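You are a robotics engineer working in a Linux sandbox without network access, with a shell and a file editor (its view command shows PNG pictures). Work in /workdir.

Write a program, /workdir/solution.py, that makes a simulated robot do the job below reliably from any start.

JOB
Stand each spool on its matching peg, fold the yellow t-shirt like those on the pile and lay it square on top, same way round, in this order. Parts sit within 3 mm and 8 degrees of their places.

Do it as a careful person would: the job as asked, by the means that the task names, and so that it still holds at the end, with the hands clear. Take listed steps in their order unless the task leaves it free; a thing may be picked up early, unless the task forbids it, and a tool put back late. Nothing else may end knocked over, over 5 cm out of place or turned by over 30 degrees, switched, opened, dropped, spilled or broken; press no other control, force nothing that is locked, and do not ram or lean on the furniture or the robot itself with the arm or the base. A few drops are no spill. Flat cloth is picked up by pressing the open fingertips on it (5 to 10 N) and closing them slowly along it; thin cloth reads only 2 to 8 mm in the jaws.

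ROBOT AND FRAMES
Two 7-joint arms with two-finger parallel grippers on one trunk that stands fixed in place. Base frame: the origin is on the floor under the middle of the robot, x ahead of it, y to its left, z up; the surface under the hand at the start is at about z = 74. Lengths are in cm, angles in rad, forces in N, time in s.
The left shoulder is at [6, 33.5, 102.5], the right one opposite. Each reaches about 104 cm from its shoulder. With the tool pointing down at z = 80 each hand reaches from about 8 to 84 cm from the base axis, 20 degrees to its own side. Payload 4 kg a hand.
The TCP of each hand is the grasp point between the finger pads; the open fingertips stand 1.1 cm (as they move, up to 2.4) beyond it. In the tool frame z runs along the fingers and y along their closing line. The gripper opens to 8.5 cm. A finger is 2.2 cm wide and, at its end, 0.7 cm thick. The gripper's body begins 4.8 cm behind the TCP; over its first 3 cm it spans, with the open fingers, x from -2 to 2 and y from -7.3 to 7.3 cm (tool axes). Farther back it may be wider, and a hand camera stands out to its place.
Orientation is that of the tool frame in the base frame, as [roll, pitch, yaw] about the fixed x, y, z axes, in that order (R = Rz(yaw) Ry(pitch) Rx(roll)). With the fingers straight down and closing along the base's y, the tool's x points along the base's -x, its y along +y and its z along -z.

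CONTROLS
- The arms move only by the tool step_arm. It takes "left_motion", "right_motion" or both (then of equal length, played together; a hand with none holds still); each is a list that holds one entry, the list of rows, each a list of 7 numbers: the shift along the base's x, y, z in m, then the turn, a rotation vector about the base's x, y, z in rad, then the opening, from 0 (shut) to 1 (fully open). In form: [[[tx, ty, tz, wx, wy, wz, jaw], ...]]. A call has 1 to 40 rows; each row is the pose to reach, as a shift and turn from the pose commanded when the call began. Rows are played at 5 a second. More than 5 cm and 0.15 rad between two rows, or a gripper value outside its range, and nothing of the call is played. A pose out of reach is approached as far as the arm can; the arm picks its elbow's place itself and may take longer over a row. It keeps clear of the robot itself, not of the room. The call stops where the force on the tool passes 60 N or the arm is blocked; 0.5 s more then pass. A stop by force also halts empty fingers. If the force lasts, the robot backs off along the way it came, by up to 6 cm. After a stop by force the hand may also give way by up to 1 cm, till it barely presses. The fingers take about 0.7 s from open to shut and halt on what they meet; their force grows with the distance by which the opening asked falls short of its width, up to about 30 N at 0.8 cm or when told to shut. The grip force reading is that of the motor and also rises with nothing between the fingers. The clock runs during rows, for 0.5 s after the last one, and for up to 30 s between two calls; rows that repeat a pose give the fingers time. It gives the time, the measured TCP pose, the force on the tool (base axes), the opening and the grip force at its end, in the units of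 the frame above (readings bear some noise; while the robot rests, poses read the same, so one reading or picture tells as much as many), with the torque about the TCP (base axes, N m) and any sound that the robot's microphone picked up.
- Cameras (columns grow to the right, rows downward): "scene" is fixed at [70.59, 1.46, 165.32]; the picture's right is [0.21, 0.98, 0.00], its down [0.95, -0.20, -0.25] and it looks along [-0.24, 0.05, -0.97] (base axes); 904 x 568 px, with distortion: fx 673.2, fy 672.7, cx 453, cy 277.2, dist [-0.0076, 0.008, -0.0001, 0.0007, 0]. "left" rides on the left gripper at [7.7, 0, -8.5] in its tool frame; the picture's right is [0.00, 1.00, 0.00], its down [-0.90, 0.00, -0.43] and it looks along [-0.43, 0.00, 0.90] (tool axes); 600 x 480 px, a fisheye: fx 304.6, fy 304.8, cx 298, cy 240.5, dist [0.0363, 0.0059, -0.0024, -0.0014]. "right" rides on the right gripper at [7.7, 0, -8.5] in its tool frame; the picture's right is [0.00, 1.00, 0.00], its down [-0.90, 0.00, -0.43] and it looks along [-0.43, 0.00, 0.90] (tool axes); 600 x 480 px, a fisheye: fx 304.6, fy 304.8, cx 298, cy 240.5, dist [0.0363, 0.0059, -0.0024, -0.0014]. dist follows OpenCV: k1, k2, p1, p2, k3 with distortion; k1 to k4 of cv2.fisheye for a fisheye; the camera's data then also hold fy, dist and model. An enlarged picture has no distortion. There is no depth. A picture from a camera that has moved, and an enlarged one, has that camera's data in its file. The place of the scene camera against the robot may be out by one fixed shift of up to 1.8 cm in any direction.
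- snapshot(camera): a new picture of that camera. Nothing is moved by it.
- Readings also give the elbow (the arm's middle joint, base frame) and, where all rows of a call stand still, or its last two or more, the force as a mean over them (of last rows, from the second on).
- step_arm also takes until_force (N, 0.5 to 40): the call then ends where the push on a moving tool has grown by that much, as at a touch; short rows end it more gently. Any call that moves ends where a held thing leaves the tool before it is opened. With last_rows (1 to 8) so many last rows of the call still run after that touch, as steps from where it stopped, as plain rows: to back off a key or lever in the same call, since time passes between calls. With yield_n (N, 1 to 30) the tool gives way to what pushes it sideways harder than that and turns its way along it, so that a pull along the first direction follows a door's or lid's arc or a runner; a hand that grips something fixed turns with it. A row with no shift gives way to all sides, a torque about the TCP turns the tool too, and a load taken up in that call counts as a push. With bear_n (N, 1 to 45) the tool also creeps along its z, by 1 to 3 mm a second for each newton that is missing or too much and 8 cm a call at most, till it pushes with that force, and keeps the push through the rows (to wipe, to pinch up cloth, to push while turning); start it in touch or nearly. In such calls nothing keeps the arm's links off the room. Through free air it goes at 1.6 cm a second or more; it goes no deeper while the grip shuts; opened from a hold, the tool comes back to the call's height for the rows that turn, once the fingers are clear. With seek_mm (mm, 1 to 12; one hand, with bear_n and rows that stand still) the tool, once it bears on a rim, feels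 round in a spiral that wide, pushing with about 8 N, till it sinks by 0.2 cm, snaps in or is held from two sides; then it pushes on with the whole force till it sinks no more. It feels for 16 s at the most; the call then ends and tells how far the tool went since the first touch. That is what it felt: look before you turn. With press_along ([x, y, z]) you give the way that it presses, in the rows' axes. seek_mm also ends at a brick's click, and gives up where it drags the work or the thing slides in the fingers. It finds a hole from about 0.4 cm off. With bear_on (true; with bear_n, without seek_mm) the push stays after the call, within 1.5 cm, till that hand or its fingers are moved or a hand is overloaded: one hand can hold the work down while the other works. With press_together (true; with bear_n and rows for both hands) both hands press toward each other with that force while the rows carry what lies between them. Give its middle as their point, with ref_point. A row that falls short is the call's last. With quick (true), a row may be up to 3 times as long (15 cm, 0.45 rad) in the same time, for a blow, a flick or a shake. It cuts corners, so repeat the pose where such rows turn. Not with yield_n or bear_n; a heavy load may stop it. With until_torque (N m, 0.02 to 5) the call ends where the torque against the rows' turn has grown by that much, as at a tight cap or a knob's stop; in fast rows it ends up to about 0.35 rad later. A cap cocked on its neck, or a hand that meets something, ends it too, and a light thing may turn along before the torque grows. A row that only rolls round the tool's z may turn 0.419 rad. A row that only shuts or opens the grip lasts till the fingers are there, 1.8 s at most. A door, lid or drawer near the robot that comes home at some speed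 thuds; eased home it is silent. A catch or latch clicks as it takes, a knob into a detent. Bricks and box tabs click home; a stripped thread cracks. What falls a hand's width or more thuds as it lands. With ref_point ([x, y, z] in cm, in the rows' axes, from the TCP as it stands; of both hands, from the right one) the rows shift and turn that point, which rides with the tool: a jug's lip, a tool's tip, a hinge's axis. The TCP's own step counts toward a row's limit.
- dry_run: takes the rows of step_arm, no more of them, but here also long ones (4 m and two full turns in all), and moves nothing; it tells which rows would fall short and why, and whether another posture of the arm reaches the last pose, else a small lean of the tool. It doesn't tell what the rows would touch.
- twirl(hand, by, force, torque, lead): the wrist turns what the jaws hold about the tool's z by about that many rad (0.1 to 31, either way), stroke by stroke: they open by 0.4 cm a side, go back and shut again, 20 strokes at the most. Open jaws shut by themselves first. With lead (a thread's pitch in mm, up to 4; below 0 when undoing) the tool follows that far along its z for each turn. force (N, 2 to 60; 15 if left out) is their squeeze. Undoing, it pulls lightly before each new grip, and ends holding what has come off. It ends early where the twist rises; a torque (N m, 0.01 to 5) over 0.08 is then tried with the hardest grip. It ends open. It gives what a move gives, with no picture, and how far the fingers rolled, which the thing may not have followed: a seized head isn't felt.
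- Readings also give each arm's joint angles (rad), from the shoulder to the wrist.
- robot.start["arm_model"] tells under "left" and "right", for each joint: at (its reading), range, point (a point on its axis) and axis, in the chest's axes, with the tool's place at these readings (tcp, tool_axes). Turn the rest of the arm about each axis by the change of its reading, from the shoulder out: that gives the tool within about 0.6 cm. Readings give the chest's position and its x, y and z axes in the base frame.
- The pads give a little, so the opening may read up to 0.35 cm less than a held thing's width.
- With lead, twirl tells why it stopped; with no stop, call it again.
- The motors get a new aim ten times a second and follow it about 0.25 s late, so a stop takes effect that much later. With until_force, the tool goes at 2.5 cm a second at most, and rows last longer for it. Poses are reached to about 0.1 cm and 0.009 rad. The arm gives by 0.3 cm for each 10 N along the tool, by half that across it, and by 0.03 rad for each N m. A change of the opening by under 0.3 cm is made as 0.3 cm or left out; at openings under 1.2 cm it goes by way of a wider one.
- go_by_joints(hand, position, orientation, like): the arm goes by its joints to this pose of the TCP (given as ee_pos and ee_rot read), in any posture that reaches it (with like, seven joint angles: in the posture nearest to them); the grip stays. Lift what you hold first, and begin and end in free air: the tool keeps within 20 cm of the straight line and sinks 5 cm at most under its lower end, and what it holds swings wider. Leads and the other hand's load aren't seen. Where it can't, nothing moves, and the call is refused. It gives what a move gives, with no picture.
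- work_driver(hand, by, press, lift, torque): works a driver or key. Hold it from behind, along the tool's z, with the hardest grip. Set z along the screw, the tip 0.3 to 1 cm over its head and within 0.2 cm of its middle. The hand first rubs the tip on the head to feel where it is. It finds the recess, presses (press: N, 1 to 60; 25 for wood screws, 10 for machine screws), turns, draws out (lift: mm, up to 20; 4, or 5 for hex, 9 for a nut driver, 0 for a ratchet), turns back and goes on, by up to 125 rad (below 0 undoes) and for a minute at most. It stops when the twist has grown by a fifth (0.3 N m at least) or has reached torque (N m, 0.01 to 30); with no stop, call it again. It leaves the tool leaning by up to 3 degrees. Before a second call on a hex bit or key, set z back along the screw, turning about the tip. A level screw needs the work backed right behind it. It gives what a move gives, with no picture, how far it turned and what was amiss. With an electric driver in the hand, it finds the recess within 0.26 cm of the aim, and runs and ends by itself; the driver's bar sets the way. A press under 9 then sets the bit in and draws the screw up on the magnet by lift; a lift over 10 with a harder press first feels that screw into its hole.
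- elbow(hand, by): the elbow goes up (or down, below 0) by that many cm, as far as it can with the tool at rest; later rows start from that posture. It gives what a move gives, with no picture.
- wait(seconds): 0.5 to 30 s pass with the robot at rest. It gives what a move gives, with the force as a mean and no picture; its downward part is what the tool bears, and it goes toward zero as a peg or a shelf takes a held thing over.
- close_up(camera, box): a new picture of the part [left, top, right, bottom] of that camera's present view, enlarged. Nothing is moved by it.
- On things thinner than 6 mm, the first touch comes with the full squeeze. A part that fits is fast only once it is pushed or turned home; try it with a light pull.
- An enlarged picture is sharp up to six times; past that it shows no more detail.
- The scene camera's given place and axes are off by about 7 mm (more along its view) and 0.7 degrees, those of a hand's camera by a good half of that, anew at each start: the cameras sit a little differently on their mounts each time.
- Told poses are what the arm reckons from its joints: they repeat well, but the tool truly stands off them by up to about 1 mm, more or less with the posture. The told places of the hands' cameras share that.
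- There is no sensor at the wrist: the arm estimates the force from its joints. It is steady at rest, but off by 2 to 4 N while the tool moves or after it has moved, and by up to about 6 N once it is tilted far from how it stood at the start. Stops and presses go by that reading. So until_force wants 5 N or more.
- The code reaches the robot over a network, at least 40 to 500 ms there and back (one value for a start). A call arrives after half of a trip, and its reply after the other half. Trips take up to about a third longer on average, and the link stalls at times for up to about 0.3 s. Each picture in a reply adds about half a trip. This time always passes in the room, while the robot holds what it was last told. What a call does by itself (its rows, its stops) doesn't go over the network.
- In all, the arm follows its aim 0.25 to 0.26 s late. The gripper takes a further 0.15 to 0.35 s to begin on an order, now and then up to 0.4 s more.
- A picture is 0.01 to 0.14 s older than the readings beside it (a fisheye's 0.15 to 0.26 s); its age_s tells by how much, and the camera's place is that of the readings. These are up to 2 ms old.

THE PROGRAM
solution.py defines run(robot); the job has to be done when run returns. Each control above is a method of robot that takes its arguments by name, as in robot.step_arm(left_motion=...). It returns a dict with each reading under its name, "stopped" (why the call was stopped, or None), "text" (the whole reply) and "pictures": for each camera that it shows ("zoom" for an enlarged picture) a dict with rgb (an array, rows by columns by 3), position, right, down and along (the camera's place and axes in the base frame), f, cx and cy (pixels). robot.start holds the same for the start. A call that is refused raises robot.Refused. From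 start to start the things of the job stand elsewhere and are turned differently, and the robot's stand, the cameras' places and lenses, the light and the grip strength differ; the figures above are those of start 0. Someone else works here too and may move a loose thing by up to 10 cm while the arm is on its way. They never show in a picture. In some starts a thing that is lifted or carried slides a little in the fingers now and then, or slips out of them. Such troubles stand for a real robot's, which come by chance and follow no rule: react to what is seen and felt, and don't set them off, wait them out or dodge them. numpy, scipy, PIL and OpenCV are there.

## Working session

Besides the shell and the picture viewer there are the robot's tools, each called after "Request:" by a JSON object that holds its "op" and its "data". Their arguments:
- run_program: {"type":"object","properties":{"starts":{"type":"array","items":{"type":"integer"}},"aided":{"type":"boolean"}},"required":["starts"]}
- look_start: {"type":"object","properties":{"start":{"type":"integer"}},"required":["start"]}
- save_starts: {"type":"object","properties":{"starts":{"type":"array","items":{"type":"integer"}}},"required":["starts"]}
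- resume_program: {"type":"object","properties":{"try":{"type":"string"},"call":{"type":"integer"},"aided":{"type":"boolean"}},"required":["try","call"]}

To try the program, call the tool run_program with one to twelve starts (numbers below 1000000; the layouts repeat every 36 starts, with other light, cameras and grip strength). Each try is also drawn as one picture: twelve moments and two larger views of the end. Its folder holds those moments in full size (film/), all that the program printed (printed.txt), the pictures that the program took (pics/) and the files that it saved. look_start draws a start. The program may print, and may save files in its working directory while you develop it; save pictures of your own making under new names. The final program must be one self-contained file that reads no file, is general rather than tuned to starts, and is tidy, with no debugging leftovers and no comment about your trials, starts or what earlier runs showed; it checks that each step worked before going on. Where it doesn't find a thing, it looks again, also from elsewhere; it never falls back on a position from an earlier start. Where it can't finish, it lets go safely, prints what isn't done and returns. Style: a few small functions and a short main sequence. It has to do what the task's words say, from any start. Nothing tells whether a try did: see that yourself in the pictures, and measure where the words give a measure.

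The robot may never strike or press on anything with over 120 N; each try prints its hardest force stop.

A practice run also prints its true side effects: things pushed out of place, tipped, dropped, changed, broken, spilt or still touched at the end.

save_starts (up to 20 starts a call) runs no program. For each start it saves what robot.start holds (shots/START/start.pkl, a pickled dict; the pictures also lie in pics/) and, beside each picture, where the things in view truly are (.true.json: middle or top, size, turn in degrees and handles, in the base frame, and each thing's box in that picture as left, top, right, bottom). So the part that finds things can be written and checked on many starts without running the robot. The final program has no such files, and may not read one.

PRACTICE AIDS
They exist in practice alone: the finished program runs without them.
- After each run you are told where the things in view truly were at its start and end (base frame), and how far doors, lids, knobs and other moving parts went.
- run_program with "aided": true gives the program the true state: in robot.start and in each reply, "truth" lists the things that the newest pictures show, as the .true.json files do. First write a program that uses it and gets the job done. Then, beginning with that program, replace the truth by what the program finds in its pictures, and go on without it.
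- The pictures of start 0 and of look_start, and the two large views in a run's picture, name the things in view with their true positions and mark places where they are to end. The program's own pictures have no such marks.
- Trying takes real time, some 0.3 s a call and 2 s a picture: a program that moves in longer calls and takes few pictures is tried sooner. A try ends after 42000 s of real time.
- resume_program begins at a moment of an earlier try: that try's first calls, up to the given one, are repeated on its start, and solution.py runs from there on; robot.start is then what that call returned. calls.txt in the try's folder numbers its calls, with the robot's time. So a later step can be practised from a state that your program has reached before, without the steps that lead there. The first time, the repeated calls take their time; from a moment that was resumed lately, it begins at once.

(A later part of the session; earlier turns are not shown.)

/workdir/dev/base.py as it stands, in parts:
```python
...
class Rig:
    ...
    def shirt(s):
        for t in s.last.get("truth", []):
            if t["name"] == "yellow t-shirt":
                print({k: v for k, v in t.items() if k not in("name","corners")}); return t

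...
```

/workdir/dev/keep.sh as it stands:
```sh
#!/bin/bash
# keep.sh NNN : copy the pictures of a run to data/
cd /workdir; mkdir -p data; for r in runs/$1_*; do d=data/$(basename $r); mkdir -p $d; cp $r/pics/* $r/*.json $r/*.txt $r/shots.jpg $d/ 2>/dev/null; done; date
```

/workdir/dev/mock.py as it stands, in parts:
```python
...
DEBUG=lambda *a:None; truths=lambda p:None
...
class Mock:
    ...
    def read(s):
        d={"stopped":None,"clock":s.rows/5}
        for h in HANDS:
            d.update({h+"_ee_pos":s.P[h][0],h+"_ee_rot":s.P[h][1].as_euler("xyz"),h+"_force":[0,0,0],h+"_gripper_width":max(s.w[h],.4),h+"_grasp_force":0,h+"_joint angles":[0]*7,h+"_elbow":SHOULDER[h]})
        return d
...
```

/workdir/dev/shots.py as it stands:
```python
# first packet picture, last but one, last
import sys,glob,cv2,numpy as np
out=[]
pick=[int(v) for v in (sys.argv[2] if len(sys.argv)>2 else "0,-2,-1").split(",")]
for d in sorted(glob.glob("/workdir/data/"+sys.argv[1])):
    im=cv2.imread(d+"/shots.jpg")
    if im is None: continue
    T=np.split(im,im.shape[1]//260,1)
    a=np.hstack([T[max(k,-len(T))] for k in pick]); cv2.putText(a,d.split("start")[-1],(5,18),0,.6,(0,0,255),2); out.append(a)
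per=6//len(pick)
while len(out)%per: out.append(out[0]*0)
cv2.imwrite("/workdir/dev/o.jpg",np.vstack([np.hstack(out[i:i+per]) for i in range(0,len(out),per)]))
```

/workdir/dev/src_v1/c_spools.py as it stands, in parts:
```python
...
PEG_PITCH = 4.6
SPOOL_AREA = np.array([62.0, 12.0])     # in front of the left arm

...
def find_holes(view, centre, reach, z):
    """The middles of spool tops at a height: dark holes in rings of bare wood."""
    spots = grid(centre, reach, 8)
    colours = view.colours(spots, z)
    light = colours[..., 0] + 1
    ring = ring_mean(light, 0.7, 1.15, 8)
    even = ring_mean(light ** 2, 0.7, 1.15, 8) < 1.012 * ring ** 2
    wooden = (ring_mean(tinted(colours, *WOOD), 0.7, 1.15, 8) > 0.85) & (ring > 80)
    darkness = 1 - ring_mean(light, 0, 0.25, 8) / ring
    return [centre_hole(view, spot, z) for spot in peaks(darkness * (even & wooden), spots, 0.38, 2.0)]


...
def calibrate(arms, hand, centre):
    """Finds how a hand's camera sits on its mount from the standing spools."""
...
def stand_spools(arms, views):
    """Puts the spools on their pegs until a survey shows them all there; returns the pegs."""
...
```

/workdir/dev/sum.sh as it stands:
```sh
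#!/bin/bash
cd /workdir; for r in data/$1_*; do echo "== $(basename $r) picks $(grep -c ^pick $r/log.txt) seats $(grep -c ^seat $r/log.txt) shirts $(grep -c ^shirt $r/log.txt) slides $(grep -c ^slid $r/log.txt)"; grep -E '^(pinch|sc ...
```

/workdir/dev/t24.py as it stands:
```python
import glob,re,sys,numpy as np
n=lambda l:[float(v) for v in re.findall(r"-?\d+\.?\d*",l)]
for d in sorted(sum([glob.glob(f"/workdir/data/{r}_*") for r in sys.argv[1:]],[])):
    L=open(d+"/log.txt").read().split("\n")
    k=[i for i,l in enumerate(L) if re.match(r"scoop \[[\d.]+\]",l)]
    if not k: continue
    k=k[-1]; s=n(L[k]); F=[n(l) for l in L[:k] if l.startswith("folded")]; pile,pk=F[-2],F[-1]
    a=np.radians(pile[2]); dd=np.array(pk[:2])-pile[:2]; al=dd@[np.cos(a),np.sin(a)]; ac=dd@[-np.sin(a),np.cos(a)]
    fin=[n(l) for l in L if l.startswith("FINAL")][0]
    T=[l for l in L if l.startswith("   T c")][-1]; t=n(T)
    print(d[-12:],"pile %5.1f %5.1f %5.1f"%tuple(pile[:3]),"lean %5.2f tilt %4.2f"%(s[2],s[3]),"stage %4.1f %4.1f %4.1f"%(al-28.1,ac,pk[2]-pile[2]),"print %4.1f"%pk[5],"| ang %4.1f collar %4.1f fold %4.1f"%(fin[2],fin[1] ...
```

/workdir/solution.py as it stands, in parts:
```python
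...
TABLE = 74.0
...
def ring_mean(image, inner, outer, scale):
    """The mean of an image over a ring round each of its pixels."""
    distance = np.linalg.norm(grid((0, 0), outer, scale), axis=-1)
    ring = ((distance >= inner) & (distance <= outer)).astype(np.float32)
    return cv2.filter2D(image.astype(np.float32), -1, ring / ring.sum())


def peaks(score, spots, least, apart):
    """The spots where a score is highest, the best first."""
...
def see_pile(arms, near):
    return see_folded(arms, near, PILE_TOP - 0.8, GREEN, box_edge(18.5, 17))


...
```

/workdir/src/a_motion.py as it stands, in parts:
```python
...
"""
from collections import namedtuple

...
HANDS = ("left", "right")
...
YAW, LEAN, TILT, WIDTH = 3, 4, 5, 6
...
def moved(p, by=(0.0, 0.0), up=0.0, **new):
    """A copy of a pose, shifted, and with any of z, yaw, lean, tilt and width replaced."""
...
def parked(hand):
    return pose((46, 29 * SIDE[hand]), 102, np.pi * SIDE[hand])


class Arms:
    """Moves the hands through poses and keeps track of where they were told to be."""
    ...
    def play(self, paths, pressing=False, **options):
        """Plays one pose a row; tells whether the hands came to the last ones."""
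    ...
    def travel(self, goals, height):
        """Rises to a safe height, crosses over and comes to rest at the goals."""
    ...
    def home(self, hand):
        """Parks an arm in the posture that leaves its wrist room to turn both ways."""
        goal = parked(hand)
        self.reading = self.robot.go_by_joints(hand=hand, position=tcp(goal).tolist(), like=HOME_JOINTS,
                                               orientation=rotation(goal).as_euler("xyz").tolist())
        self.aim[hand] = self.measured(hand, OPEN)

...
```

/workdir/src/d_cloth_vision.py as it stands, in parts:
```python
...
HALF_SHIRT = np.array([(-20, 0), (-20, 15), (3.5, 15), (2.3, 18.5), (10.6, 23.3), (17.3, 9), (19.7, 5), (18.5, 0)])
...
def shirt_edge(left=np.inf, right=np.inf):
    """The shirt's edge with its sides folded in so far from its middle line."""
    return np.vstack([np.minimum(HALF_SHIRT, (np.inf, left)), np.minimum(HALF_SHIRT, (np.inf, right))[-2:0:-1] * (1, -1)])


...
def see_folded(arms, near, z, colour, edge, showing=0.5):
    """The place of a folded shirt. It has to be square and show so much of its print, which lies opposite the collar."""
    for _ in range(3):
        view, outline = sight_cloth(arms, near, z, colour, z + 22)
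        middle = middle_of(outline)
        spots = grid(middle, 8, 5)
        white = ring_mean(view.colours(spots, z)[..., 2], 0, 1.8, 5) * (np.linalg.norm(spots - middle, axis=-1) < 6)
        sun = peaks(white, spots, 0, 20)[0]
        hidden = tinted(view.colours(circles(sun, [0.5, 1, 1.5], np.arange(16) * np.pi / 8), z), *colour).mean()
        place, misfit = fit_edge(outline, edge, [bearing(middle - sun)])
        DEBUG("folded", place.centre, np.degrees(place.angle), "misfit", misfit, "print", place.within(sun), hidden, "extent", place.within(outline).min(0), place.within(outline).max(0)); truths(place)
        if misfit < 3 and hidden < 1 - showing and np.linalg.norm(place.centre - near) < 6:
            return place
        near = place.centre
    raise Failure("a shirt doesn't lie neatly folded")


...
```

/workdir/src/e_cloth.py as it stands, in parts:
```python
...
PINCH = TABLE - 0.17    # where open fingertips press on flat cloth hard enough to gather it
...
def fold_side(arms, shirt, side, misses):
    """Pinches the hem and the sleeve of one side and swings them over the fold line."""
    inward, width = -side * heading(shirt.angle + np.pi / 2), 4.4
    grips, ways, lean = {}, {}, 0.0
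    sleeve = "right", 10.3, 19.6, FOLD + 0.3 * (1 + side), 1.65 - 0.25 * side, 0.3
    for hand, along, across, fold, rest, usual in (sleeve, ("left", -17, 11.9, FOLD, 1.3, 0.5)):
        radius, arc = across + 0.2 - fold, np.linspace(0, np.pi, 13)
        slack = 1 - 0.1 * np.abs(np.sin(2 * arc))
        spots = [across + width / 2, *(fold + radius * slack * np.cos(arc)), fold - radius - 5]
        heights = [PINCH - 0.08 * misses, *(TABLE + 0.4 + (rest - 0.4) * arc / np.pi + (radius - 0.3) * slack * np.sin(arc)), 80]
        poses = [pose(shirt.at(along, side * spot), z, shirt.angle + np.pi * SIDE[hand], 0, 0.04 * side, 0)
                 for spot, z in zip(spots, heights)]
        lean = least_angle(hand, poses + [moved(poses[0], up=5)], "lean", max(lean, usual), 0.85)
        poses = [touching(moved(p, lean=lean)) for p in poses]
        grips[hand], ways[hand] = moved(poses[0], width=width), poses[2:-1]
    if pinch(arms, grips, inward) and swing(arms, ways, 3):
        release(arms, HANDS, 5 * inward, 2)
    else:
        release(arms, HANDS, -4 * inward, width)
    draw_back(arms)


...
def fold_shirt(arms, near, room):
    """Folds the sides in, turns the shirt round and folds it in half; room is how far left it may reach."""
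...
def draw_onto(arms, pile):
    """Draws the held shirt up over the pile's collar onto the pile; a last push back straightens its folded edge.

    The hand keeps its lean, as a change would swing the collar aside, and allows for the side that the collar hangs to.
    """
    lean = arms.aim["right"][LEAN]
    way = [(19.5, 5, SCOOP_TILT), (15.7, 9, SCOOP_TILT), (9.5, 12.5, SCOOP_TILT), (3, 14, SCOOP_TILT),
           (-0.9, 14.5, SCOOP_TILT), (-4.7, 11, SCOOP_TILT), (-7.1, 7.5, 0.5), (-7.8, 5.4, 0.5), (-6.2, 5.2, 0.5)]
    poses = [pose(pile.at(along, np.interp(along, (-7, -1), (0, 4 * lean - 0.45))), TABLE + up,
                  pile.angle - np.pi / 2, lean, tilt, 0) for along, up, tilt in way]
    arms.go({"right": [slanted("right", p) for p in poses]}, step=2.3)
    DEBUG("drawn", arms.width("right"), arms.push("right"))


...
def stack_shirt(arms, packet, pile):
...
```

```bash
cd /workdir && dev/keep.sh 063; dev/sum.sh 063; dev/py dev/t24.py 063; dev/py dev/shots.py '063_*' 0,-1
```

```text
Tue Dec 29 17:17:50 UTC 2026
== 063_start296 picks 5 seats 5 shirts 7 slides 1
pinch [0.43 0.43];pinch [0.43 0.43];scoop [0.29 0.43];hem -1.1 -0.75 [0.25 0.4];scoop [0.4];LANDED [-0.14 -0.4] -4.68;FINAL [-0.15 -0.41] -4.66;
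== 063_start298 picks 5 seats 5 shirts 7 slides 1
pinch [0.35 0.41];pinch [0.41 0.41];scoop [0.32 0.41];hem -1.1 -0.3 [0.27 0.35];scoop [0.43];LANDED [0.2 0.22] -1.19;FINAL [0.41 0.16] -0.28;
== 063_start303 picks 5 seats 5 shirts 7 slides 1
pinch [0.48 0.4];pinch [0.4 0.44];scoop [0.4 0.44];hem -1.2 -0.6 [0.35 0.4];scoop [0.4];LANDED [0.1 -0.2] -2.11;FINAL [0.15 -0.26] -2.44;
== 063_start304 picks 5 seats 5 shirts 8 slides 1
pinch [0.33 0.35];pinch [0.35 0.4];scoop [0.4 0.48];hem -1.6 0.05 [0.35 0.44];scoop [0.4];LANDED [0.08 0.3] 0.83;FINAL [0.12 0.31] 1.18;
== 063_start306 picks 5 seats 5 shirts 7 slides 1
pinch [0.38 0.38];pinch [0.38 0.35];scoop [0.32 0.49];hem -1.5 -1.3 [0.32 0.45];scoop [0.38];LANDED [-0.03 -0.03] -2.45;FINAL [0.03 -0.1] -1.81;
== 063_start307 picks 6 seats 5 shirts 7 slides 1
FAILED 3;right [64.03 6.7 74.67 1.41 -0.25 0.0 4.5] True;righted [68.85 4.79 75.82 3.14 1.16 -0.0 0.0] 3.01;pinch [0.35 0.45];pinch [0.45 0.38];scoop [0.35 0.45];hem -0.9 -0.4 [0.28 0.38];scoop [0.45];LANDED [0.14 -0.17] -1.12;FINAL [0.23 -0.07] -0.97;
   TEXT stopped in row 4 (left hand): the held thing left the tool; the commanded pose is now the measured one
== 063_start311 picks 5 seats 5 shirts 7 slides 1
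pinch [0.43 0.41];pinch [0.43 0.41];scoop [0.41 0.36];hem -1.3 0.55 [0.36 0.36];scoop [0.41];LANDED [0.09 -0.04] -0.49;FINAL [0.22 -0.16] -0.72;
   NOTE 264.1 step_arm left hand out of reach, approached as far as the arm can: row 6 (row 6: the arm would meet the other arm; short by 1.1 cm and 0.0 rad)
   TEXT 
== 063_start313 picks 5 seats 5 shirts 7 slides 1
pinch [0.41 0.41];pinch [0.44 0.48];scoop [0.48 0.55];hem -1.4 -0.15 [0.41 0.52];scoop [0.44];LANDED [0.03 -0.54] -4.1;FINAL [-0.0 -0.64] -3.59;
== 063_start321 picks 5 seats 5 shirts 6 slides 1
pinch [0.45 0.32];pinch [0.4 0.4];scoop [0.32 0.48];hem -1.6 0.55 [0.32 0.35];scoop [0.4];LANDED [0.18 -0.15] -1.93;FINAL [0.24 -0.15] -1.54;
== 063_start324 picks 5 seats 5 shirts 6 slides 1
pinch [0.4 0.4];pinch [0.37 0.4];scoop [0.37 0.25];hem -1.0 0.1 [0.37 0.25];scoop [0.47];LANDED [0.11 -0.17] -0.52;FINAL [0.32 -0.12] -0.58;
== 063_start336 picks 5 seats 5 shirts 7 slides 1
pinch [0.38 0.45];pinch [0.38 0.32];scoop [0.28 0.38];hem -1.1 0.2 [0.24 0.35];scoop [0.49];LANDED [0.13 -0.31] -0.63;FINAL [0.04 -0.33] -0.5;
== 063_start337 picks 5 seats 5 shirts 7 slides 1
pinch [0.4 0.4];pinch [0.36 0.36];scoop [0.32 0.36];hem -1.0 0.35 [0.29 0.36];scoop [0.4];LANDED [0.02 -0.09] -1.37;FINAL [0.03 -0.3] -1.3;
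063_start296 pile  61.4 -55.4 -24.2 lean  0.00 tilt 0.55 stage -0.6  0.6  3.5 print  0.2 | ang -4.7 collar -1.2 fold  0.4 top 81.5 neck [9.2, 1.0]
063_start298 pile  62.4 -56.3 -11.8 lean  0.00 tilt 0.55 stage -0.5  0.9  4.0 print -0.4 | ang -0.3 collar  0.1 fold  0.2 top 81.7 neck [8.4, -0.9]
063_start303 pile  66.3 -68.1 -22.5 lean -0.06 tilt 0.59 stage -0.5  0.7  3.5 print  0.1 | ang -2.4 collar -0.7 fold  0.1 top 81.6 neck [8.7, 0.0]
063_start304 pile  67.4 -62.8  -5.1 lean  0.00 tilt 0.55 stage -0.5  0.8  5.2 print  0.4 | ang  1.2 collar  0.5 fold  0.1 top 81.5 neck [8.8, 0.1]
063_start306 pile  71.3 -57.2   5.6 lean -0.06 tilt 0.55 stage -0.5  0.4  1.4 print -0.1 | ang -1.8 collar -0.4 fold  0.2 top 81.5 neck [8.9, -0.9]
063_start307 pile  68.5 -61.4 -22.1 lean  0.00 tilt 0.55 stage -0.6  0.7  2.8 print -0.1 | ang -1.0 collar -0.2 fold  0.1 top 81.5 neck [8.7, 0.2]
063_start311 pile  75.1 -62.9  32.0 lean -0.25 tilt 0.55 stage -0.2  0.8  2.6 print -0.2 | ang -0.7 collar -0.3 fold -0.0 top 81.6 neck [8.5, -0.2]
063_start313 pile  63.6 -67.1 -13.5 lean  0.00 tilt 0.55 stage -0.2  0.3  2.1 print  0.1 | ang -3.6 collar -1.2 fold -0.0 top 81.6 neck [8.8, 0.4]
063_start321 pile  73.4 -46.6   0.4 lean -0.06 tilt 0.55 stage -0.4  0.5  2.9 print  0.5 | ang -1.5 collar -0.4 fold  0.1 top 81.6 neck [8.9, -0.5]
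063_start324 pile  72.4 -51.3   4.7 lean -0.02 tilt 0.55 stage -0.3  0.3  1.3 print  0.1 | ang -0.6 collar -0.2 fold -0.0 top 81.6 neck [8.5, -0.1]
063_start336 pile  68.4 -58.0  38.1 lean  0.00 tilt 0.55 stage -0.3  1.1  2.1 print -0.1 | ang -0.5 collar -0.4 fold -0.2 top 81.5 neck [9.0, 0.3]
063_start337 pile  70.0 -57.0  36.9 lean  0.00 tilt 0.55 stage -0.4  1.0  0.2 print -0.0 | ang -1.3 collar -0.5 fold -0.1 top 81.7 neck [9.0, 0.4]
```

View /workdir/dev/o.jpg

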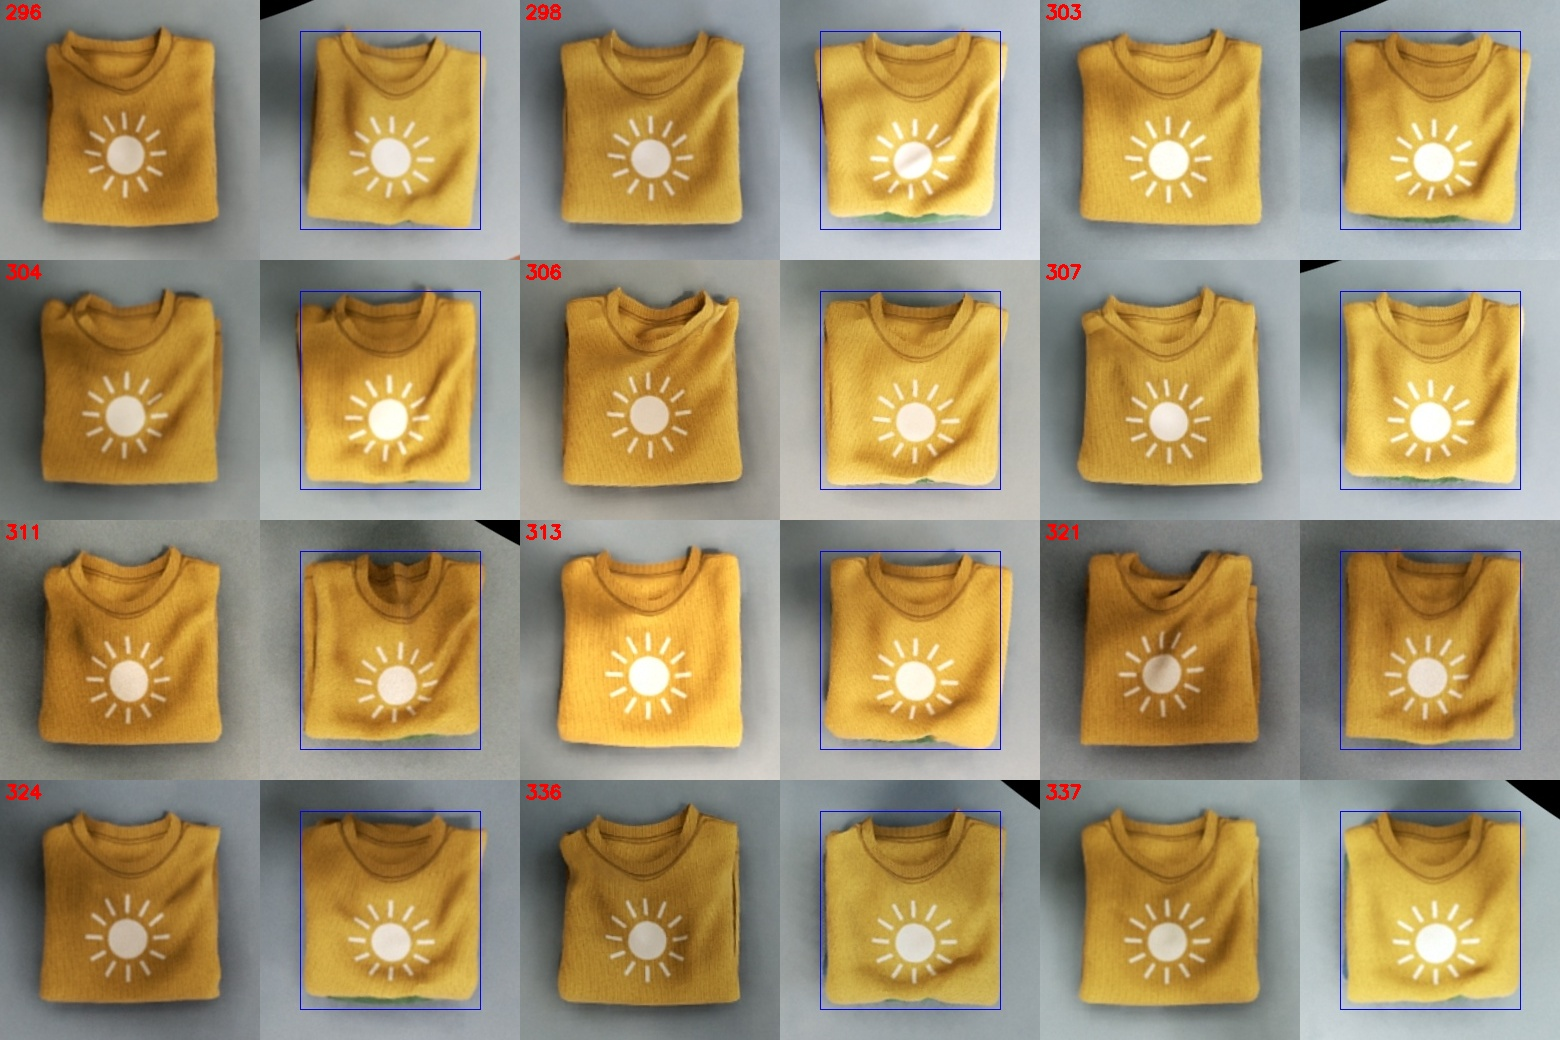

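```bash
cd /workdir && cat > dev/e.py <<'EOF'
from dev.sub import sub
sub('e_cloth.py', "(0, 4 * lean - 0.45)", "(0, 3.2 * lean - 0.2)")
sub('e_cloth.py', """    The hand keeps its lean, as a change would swing the collar aside, and allows for the side that the collar hangs to.
""", """    The hand keeps its lean, as a change would swing the collar, and keeps a little to the side that offsets it.
""")
sub('c_spools.py', "    darkness = 1 - ring_mean(light, 0, 0.25, 8) / ring\n", "    dark = 1 - ring_mean(light, 0, 0.25, 8) / ring\n")
sub('c_spools.py', "peaks(darkness * (even & wooden)", "peaks(dark * (even & wooden)")
EOF
dev/py dev/e.py
cat > src/f_main.py <<'EOF'


# ---------------------------------------------------------------- the job

SHIRT_AREA = np.array([68.0, -20.0])    # where to begin looking for the open shirt
PILE_AREA = np.array([64.0, -56.0])     # and for the pile


def get_ready(arms):
    """Brings the arms into their working postures and calibrates both cameras; returns views of the spools."""
    for hand in HANDS:
        arms.home(hand)
    calibrate(arms, "right", SPOOL_AREA - (4, 12))
    arms.travel({"right": parked("right")}, 92)
    return calibrate(arms, "left", SPOOL_AREA)


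def clear_hands(arms):
    """Lets go of anything held where it is, and parks both arms."""
    for hand in HANDS:
        with suppress(arms.robot.Refused):
            arms.play({hand: [moved(arms.aim[hand], width=max(arms.aim[hand][WIDTH], 4.6))]})
            arms.travel({hand: parked(hand)}, 92)


def run(robot):
    arms = Arms(robot)
    to_do = ["standing the spools on their pegs", "folding the yellow shirt", "laying it on the pile"]
    try:
        pegs = stand_spools(arms, get_ready(arms))
        DEBUG("SPOOLS DONE", arms.reading["clock"], arms.mount["left"] * 100, arms.mount["right"] * 100)
        to_do.pop(0)
        arms.travel({"left": parked("left")}, 92)
        packet = fold_shirt(arms, SHIRT_AREA, pegs[:, 1].min() - 2.6)
        to_do.pop(0)
        stack_shirt(arms, packet, see_pile(arms, PILE_AREA))
        print("Done: the spools are on their pegs and the folded shirt is on the pile.")
    except (Failure, robot.Refused) as reason:
        print(f"Not done: {', '.join(to_do)}; {reason}.")
    clear_hands(arms)
EOF
sed -i 's/^from collections import namedtuple$/from collections import namedtuple\nfrom contextlib import suppress/' src/a_motion.py
sed -i 's/^SPOOL_AREA = np.array(\[62.0, 12.0\])     # in front of the left arm/SPOOL_AREA = np.array([62.0, 12.0])     # where to look for the spools: in front of the left arm/' src/c_spools.py
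cat > dev/final.sh <<'EOF'
#!/bin/bash
cd /workdir; cat src/[a-y]_*.py | grep -v '^ *DEBUG(' > solution.py
python3 -c "import ast;ast.parse(open('solution.py').read())"; grep -n 'DEBUG\|truth\|open(' solution.py; awk 'length>120{print FILENAME": "FNR": "length}' solution.py; wc -l solution.py; python3 -m pyflakes solution.py 2>&1 | head
EOF
chmod +x dev/final.sh; dev/final.sh; cat dev/mock.py | head -60
```

```text
solution.py: 701: 122
solution.py: 752: 121
solution.py: 873: 129
1079 solution.py
python3.13: No module named pyflakes
import pickle, glob
for f in sorted(glob.glob("/workdir/src/[a-y]_*.py")): exec(open(f).read())
DEBUG=lambda *a:None; truths=lambda p:None
import sys, traceback
class Mock:
    class Refused(Exception): pass
    def __init__(s):
        s.P={h:(tcp(parked(h)),rotation(parked(h))) for h in HANDS}; s.w={h:8.5 for h in HANDS}; s.rows=0; s.bad={}; s.start=s.read()
    def read(s):
        d={"stopped":None,"clock":s.rows/5}
        for h in HANDS:
            d.update({h+"_ee_pos":s.P[h][0],h+"_ee_rot":s.P[h][1].as_euler("xyz"),h+"_force":[0,0,0],h+"_gripper_width":max(s.w[h],.4),h+"_grasp_force":0,h+"_joint angles":[0]*7,h+"_elbow":SHOULDER[h]})
        return d
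    def step_arm(s,**k):
        who=[f.name for f in traceback.extract_stack() if f.name not in("<module>","play","go","step_arm","travel","fold_shirt","stack_shirt")]
        for h in HANDS:
            if h+"_motion" not in k: continue
            p0,R0=s.P[h]; last=s.P[h]
            for r in k[h+"_motion"][0]:
                p,R=p0+100*np.array(r[:3]),Rotation.from_rotvec(r[3:6])*R0
                if np.linalg.norm(p-last[0])>5 or (R*last[1].inv()).magnitude()>.15: s.bad[h[0]+" ROW "+"/".join(who)]=round(float(np.linalg.norm(p-last[0])),1),round((R*last[1].inv()).magnitude(),2)
                d=np.linalg.norm(p-31.05*R.apply([0,0,1])-SHOULDER[h])
                if not 27.5<d<72.6: key=h[0]+" "+"/".join(who); s.bad[key]=max(s.bad.get(key,50),round(float(d),1),key=lambda v:abs(v-50))
                last=(p,R); s.w[h]=r[6]*8.5
            s.P[h]=last; n=len(k[h+"_motion"][0])
        s.rows+=n+2.5
        return s.read()
L=pickle.load(open('dev/layouts.pkl','rb'))
for i in sorted(L):
    x0,yc,px,py,t=L[i]
    if px is None: px,py,t=x0+15,yc-36,0
    robot=Mock(); arms=Arms(robot); st={"folds":0}; leans=[]
    _fs,_fc=globals().setdefault("FS",fold_side),globals().setdefault("FC",fold_collar)
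    def fold_side(a,s,side,d): FS(a,s,side,d); st["folds"]+=1
    def fold_collar(a,s,d): st["folds"]+=1; return FC(a,s,d)
    def look(a,near,h): a.travel({"right":slanted("right",pose(near+(-12,0),h,-np.pi),.3)},90)
    def see_shirt(a,e): look(a,e.centre,106); return st["folds"],(e if st["folds"] else Place(np.array([x0+20,yc]),0.))
    pile=Place(np.array([px,py]),np.radians(t))
    def see_folded(a,near,z,c,e,showing=0): look(a,near,z+22); return Place(near,pile.angle)
    hem_shift=lambda a,p:(0,0)
    see_pile=lambda a,near: (look(a,near,99),pile)[1]
    DEBUG=lambda *a: leans.append(np.round(a[3],2).tolist() if a[0]=="pinch" else round(float(a[1]),2) if a[0]=="slid" else np.round(a[3:],2).tolist()) if a[0] in("pinch","slid","scoop") else None
    pk=fold_shirt(arms,SHIRT_AREA,yc+36.9); stack_shirt(arms,pk,pile); clear_hands(arms)
    print(i,L[i],"%.0fs"%(robot.rows/5),leans,robot.bad)
```

```bash
cd /workdir && sed -n '700,702p;751,753p;872,874p' solution.py; cat > dev/e.py <<'EOF'
from dev.sub import sub
sub('d_cloth_vision.py', '''    return np.vstack([np.minimum(HALF_SHIRT, (np.inf, left)), np.minimum(HALF_SHIRT, (np.inf, right))[-2:0:-1] * (1, -1)])
''', '''    halves = [np.minimum(HALF_SHIRT, (np.inf, fold)) for fold in (left, right)]
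    return np.vstack([halves[0], halves[1][-2:0:-1] * (1, -1)])
''')
sub('d_cloth_vision.py', '''"""The place of a folded shirt. It has to be square and show so much of its print, which lies opposite the collar."""''',
 '''"""The place of a folded shirt, which has to be square and show so much of its print, opposite the collar."""''')
sub('e_cloth.py', '''        heights = [PINCH - 0.08 * misses, *(TABLE + 0.4 + (rest - 0.4) * arc / np.pi + (radius - 0.3) * slack * np.sin(arc)), 80]
''', '''        rises = 0.4 + (rest - 0.4) * arc / np.pi + (radius - 0.3) * slack * np.sin(arc)
        heights = [PINCH - 0.08 * misses, *(TABLE + rises), 80]
''')
EOF
dev/py dev/e.py; dev/final.sh; dev/py dev/mock.py | grep -v '{}$' | cut -c1-220; python3 - <<'EOF'
import ast,re
s=open('/workdir/solution.py').read(); t=ast.parse(s)
names=[n.name for n in ast.walk(t) if isinstance(n,(ast.FunctionDef,ast.ClassDef))]+[x.id for n in t.body if isinstance(n,ast.Assign) for g in n.targets for x in ast.walk(g) if isinstance(x,ast.Name)]
print("unused:",[n for n in names if len(re.findall(r"\b"+n+r"\b",s))<2])
for f in ast.walk(t):
    if isinstance(f,ast.FunctionDef):
        st={x.id for x in ast.walk(f) if isinstance(x,ast.Name) and isinstance(x.ctx,ast.Store)}|{a.arg for a in f.args.args}
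        ld={x.id for x in ast.walk(f) if isinstance(x,ast.Name) and isinstance(x.ctx,ast.Load)}
        if st-ld-{"_","self"}: print(f.name,st-ld)
print(sorted([(f.end_lineno-f.lineno+1,f.name) for f in ast.walk(t) if isinstance(f,ast.FunctionDef)])[-6:])
EOF
grep -n '#' solution.py | grep -v -- '-----' | cut -c1-160
```

```text
    """The shirt's edge with its sides folded in so far from its middle line."""
    return np.vstack([np.minimum(HALF_SHIRT, (np.inf, left)), np.minimum(HALF_SHIRT, (np.inf, right))[-2:0:-1] * (1, -1)])

def see_folded(arms, near, z, colour, edge, showing=0.5):
    """The place of a folded shirt. It has to be square and show so much of its print, which lies opposite the collar."""
    for _ in range(3):
        spots = [across + width / 2, *(fold + radius * slack * np.cos(arc)), fold - radius - 5]
        heights = [PINCH - 0.08 * misses, *(TABLE + 0.4 + (rest - 0.4) * arc / np.pi + (radius - 0.3) * slack * np.sin(arc)), 80]
        poses = [pose(shirt.at(along, side * spot), z, shirt.angle + np.pi * SIDE[hand], 0, 0.04 * side, 0)
1081 solution.py
python3.13: No module named pyflakes
unused: ['run']
[(20, 'right_spool'), (20, 'seat_spool'), (21, 'fold_side'), (22, 'stand_spools'), (23, 'fold_shirt'), (28, 'fold_collar')]
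17:WRIST_REACH = 28.0, 71.8    # shoulder to wrist, with the elbow short of its limits
20:TCP_TO_TIP = 2.35           # with the fingers nearly shut
23:# A hand pose is [x, y, z, yaw, lean, tilt, opening]; x, y, z lie between the fingertips.
24:# At yaw 0 the camera is on the robot's side of the hand and the jaws close along y.
25:# Lean swings the fingers toward the camera's side, tilt swings them along the closing line.
320:WOOD = (18, 54), (0.25, 0.74)       # hues and saturations
325:SPOOL_AREA = np.array([62.0, 12.0])     # where to look for the spools: in front of the left arm
502:GRIP_DEPTH = 3.1        # of the fingertips under a spool's top
677:FOLD = 9.3              # from the shirt's middle line to a side fold
680:# Half of the open shirt's edge: along it from its middle toward the collar, and across.
800:PINCH = TABLE - 0.17    # where open fingertips press on flat cloth hard enough to gather it
897:    beyond = goal.angle + 0.035 * (goal.angle - shirt.angle)    # turning back straightens the trailing ends
963:GAP = 8.5               # room for the hand between the pile and the shirt that waits beyond its collar
1047:SHIRT_AREA = np.array([68.0, -20.0])    # where to begin looking for the open shirt
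1048:PILE_AREA = np.array([64.0, -56.0])     # and for the pile
```

```bash
cd /workdir && cp solution.py dev/final_v1.py && md5sum solution.py
```

```text
2b2046af9f3a924a86a7be3ee9982ecc  solution.py
```

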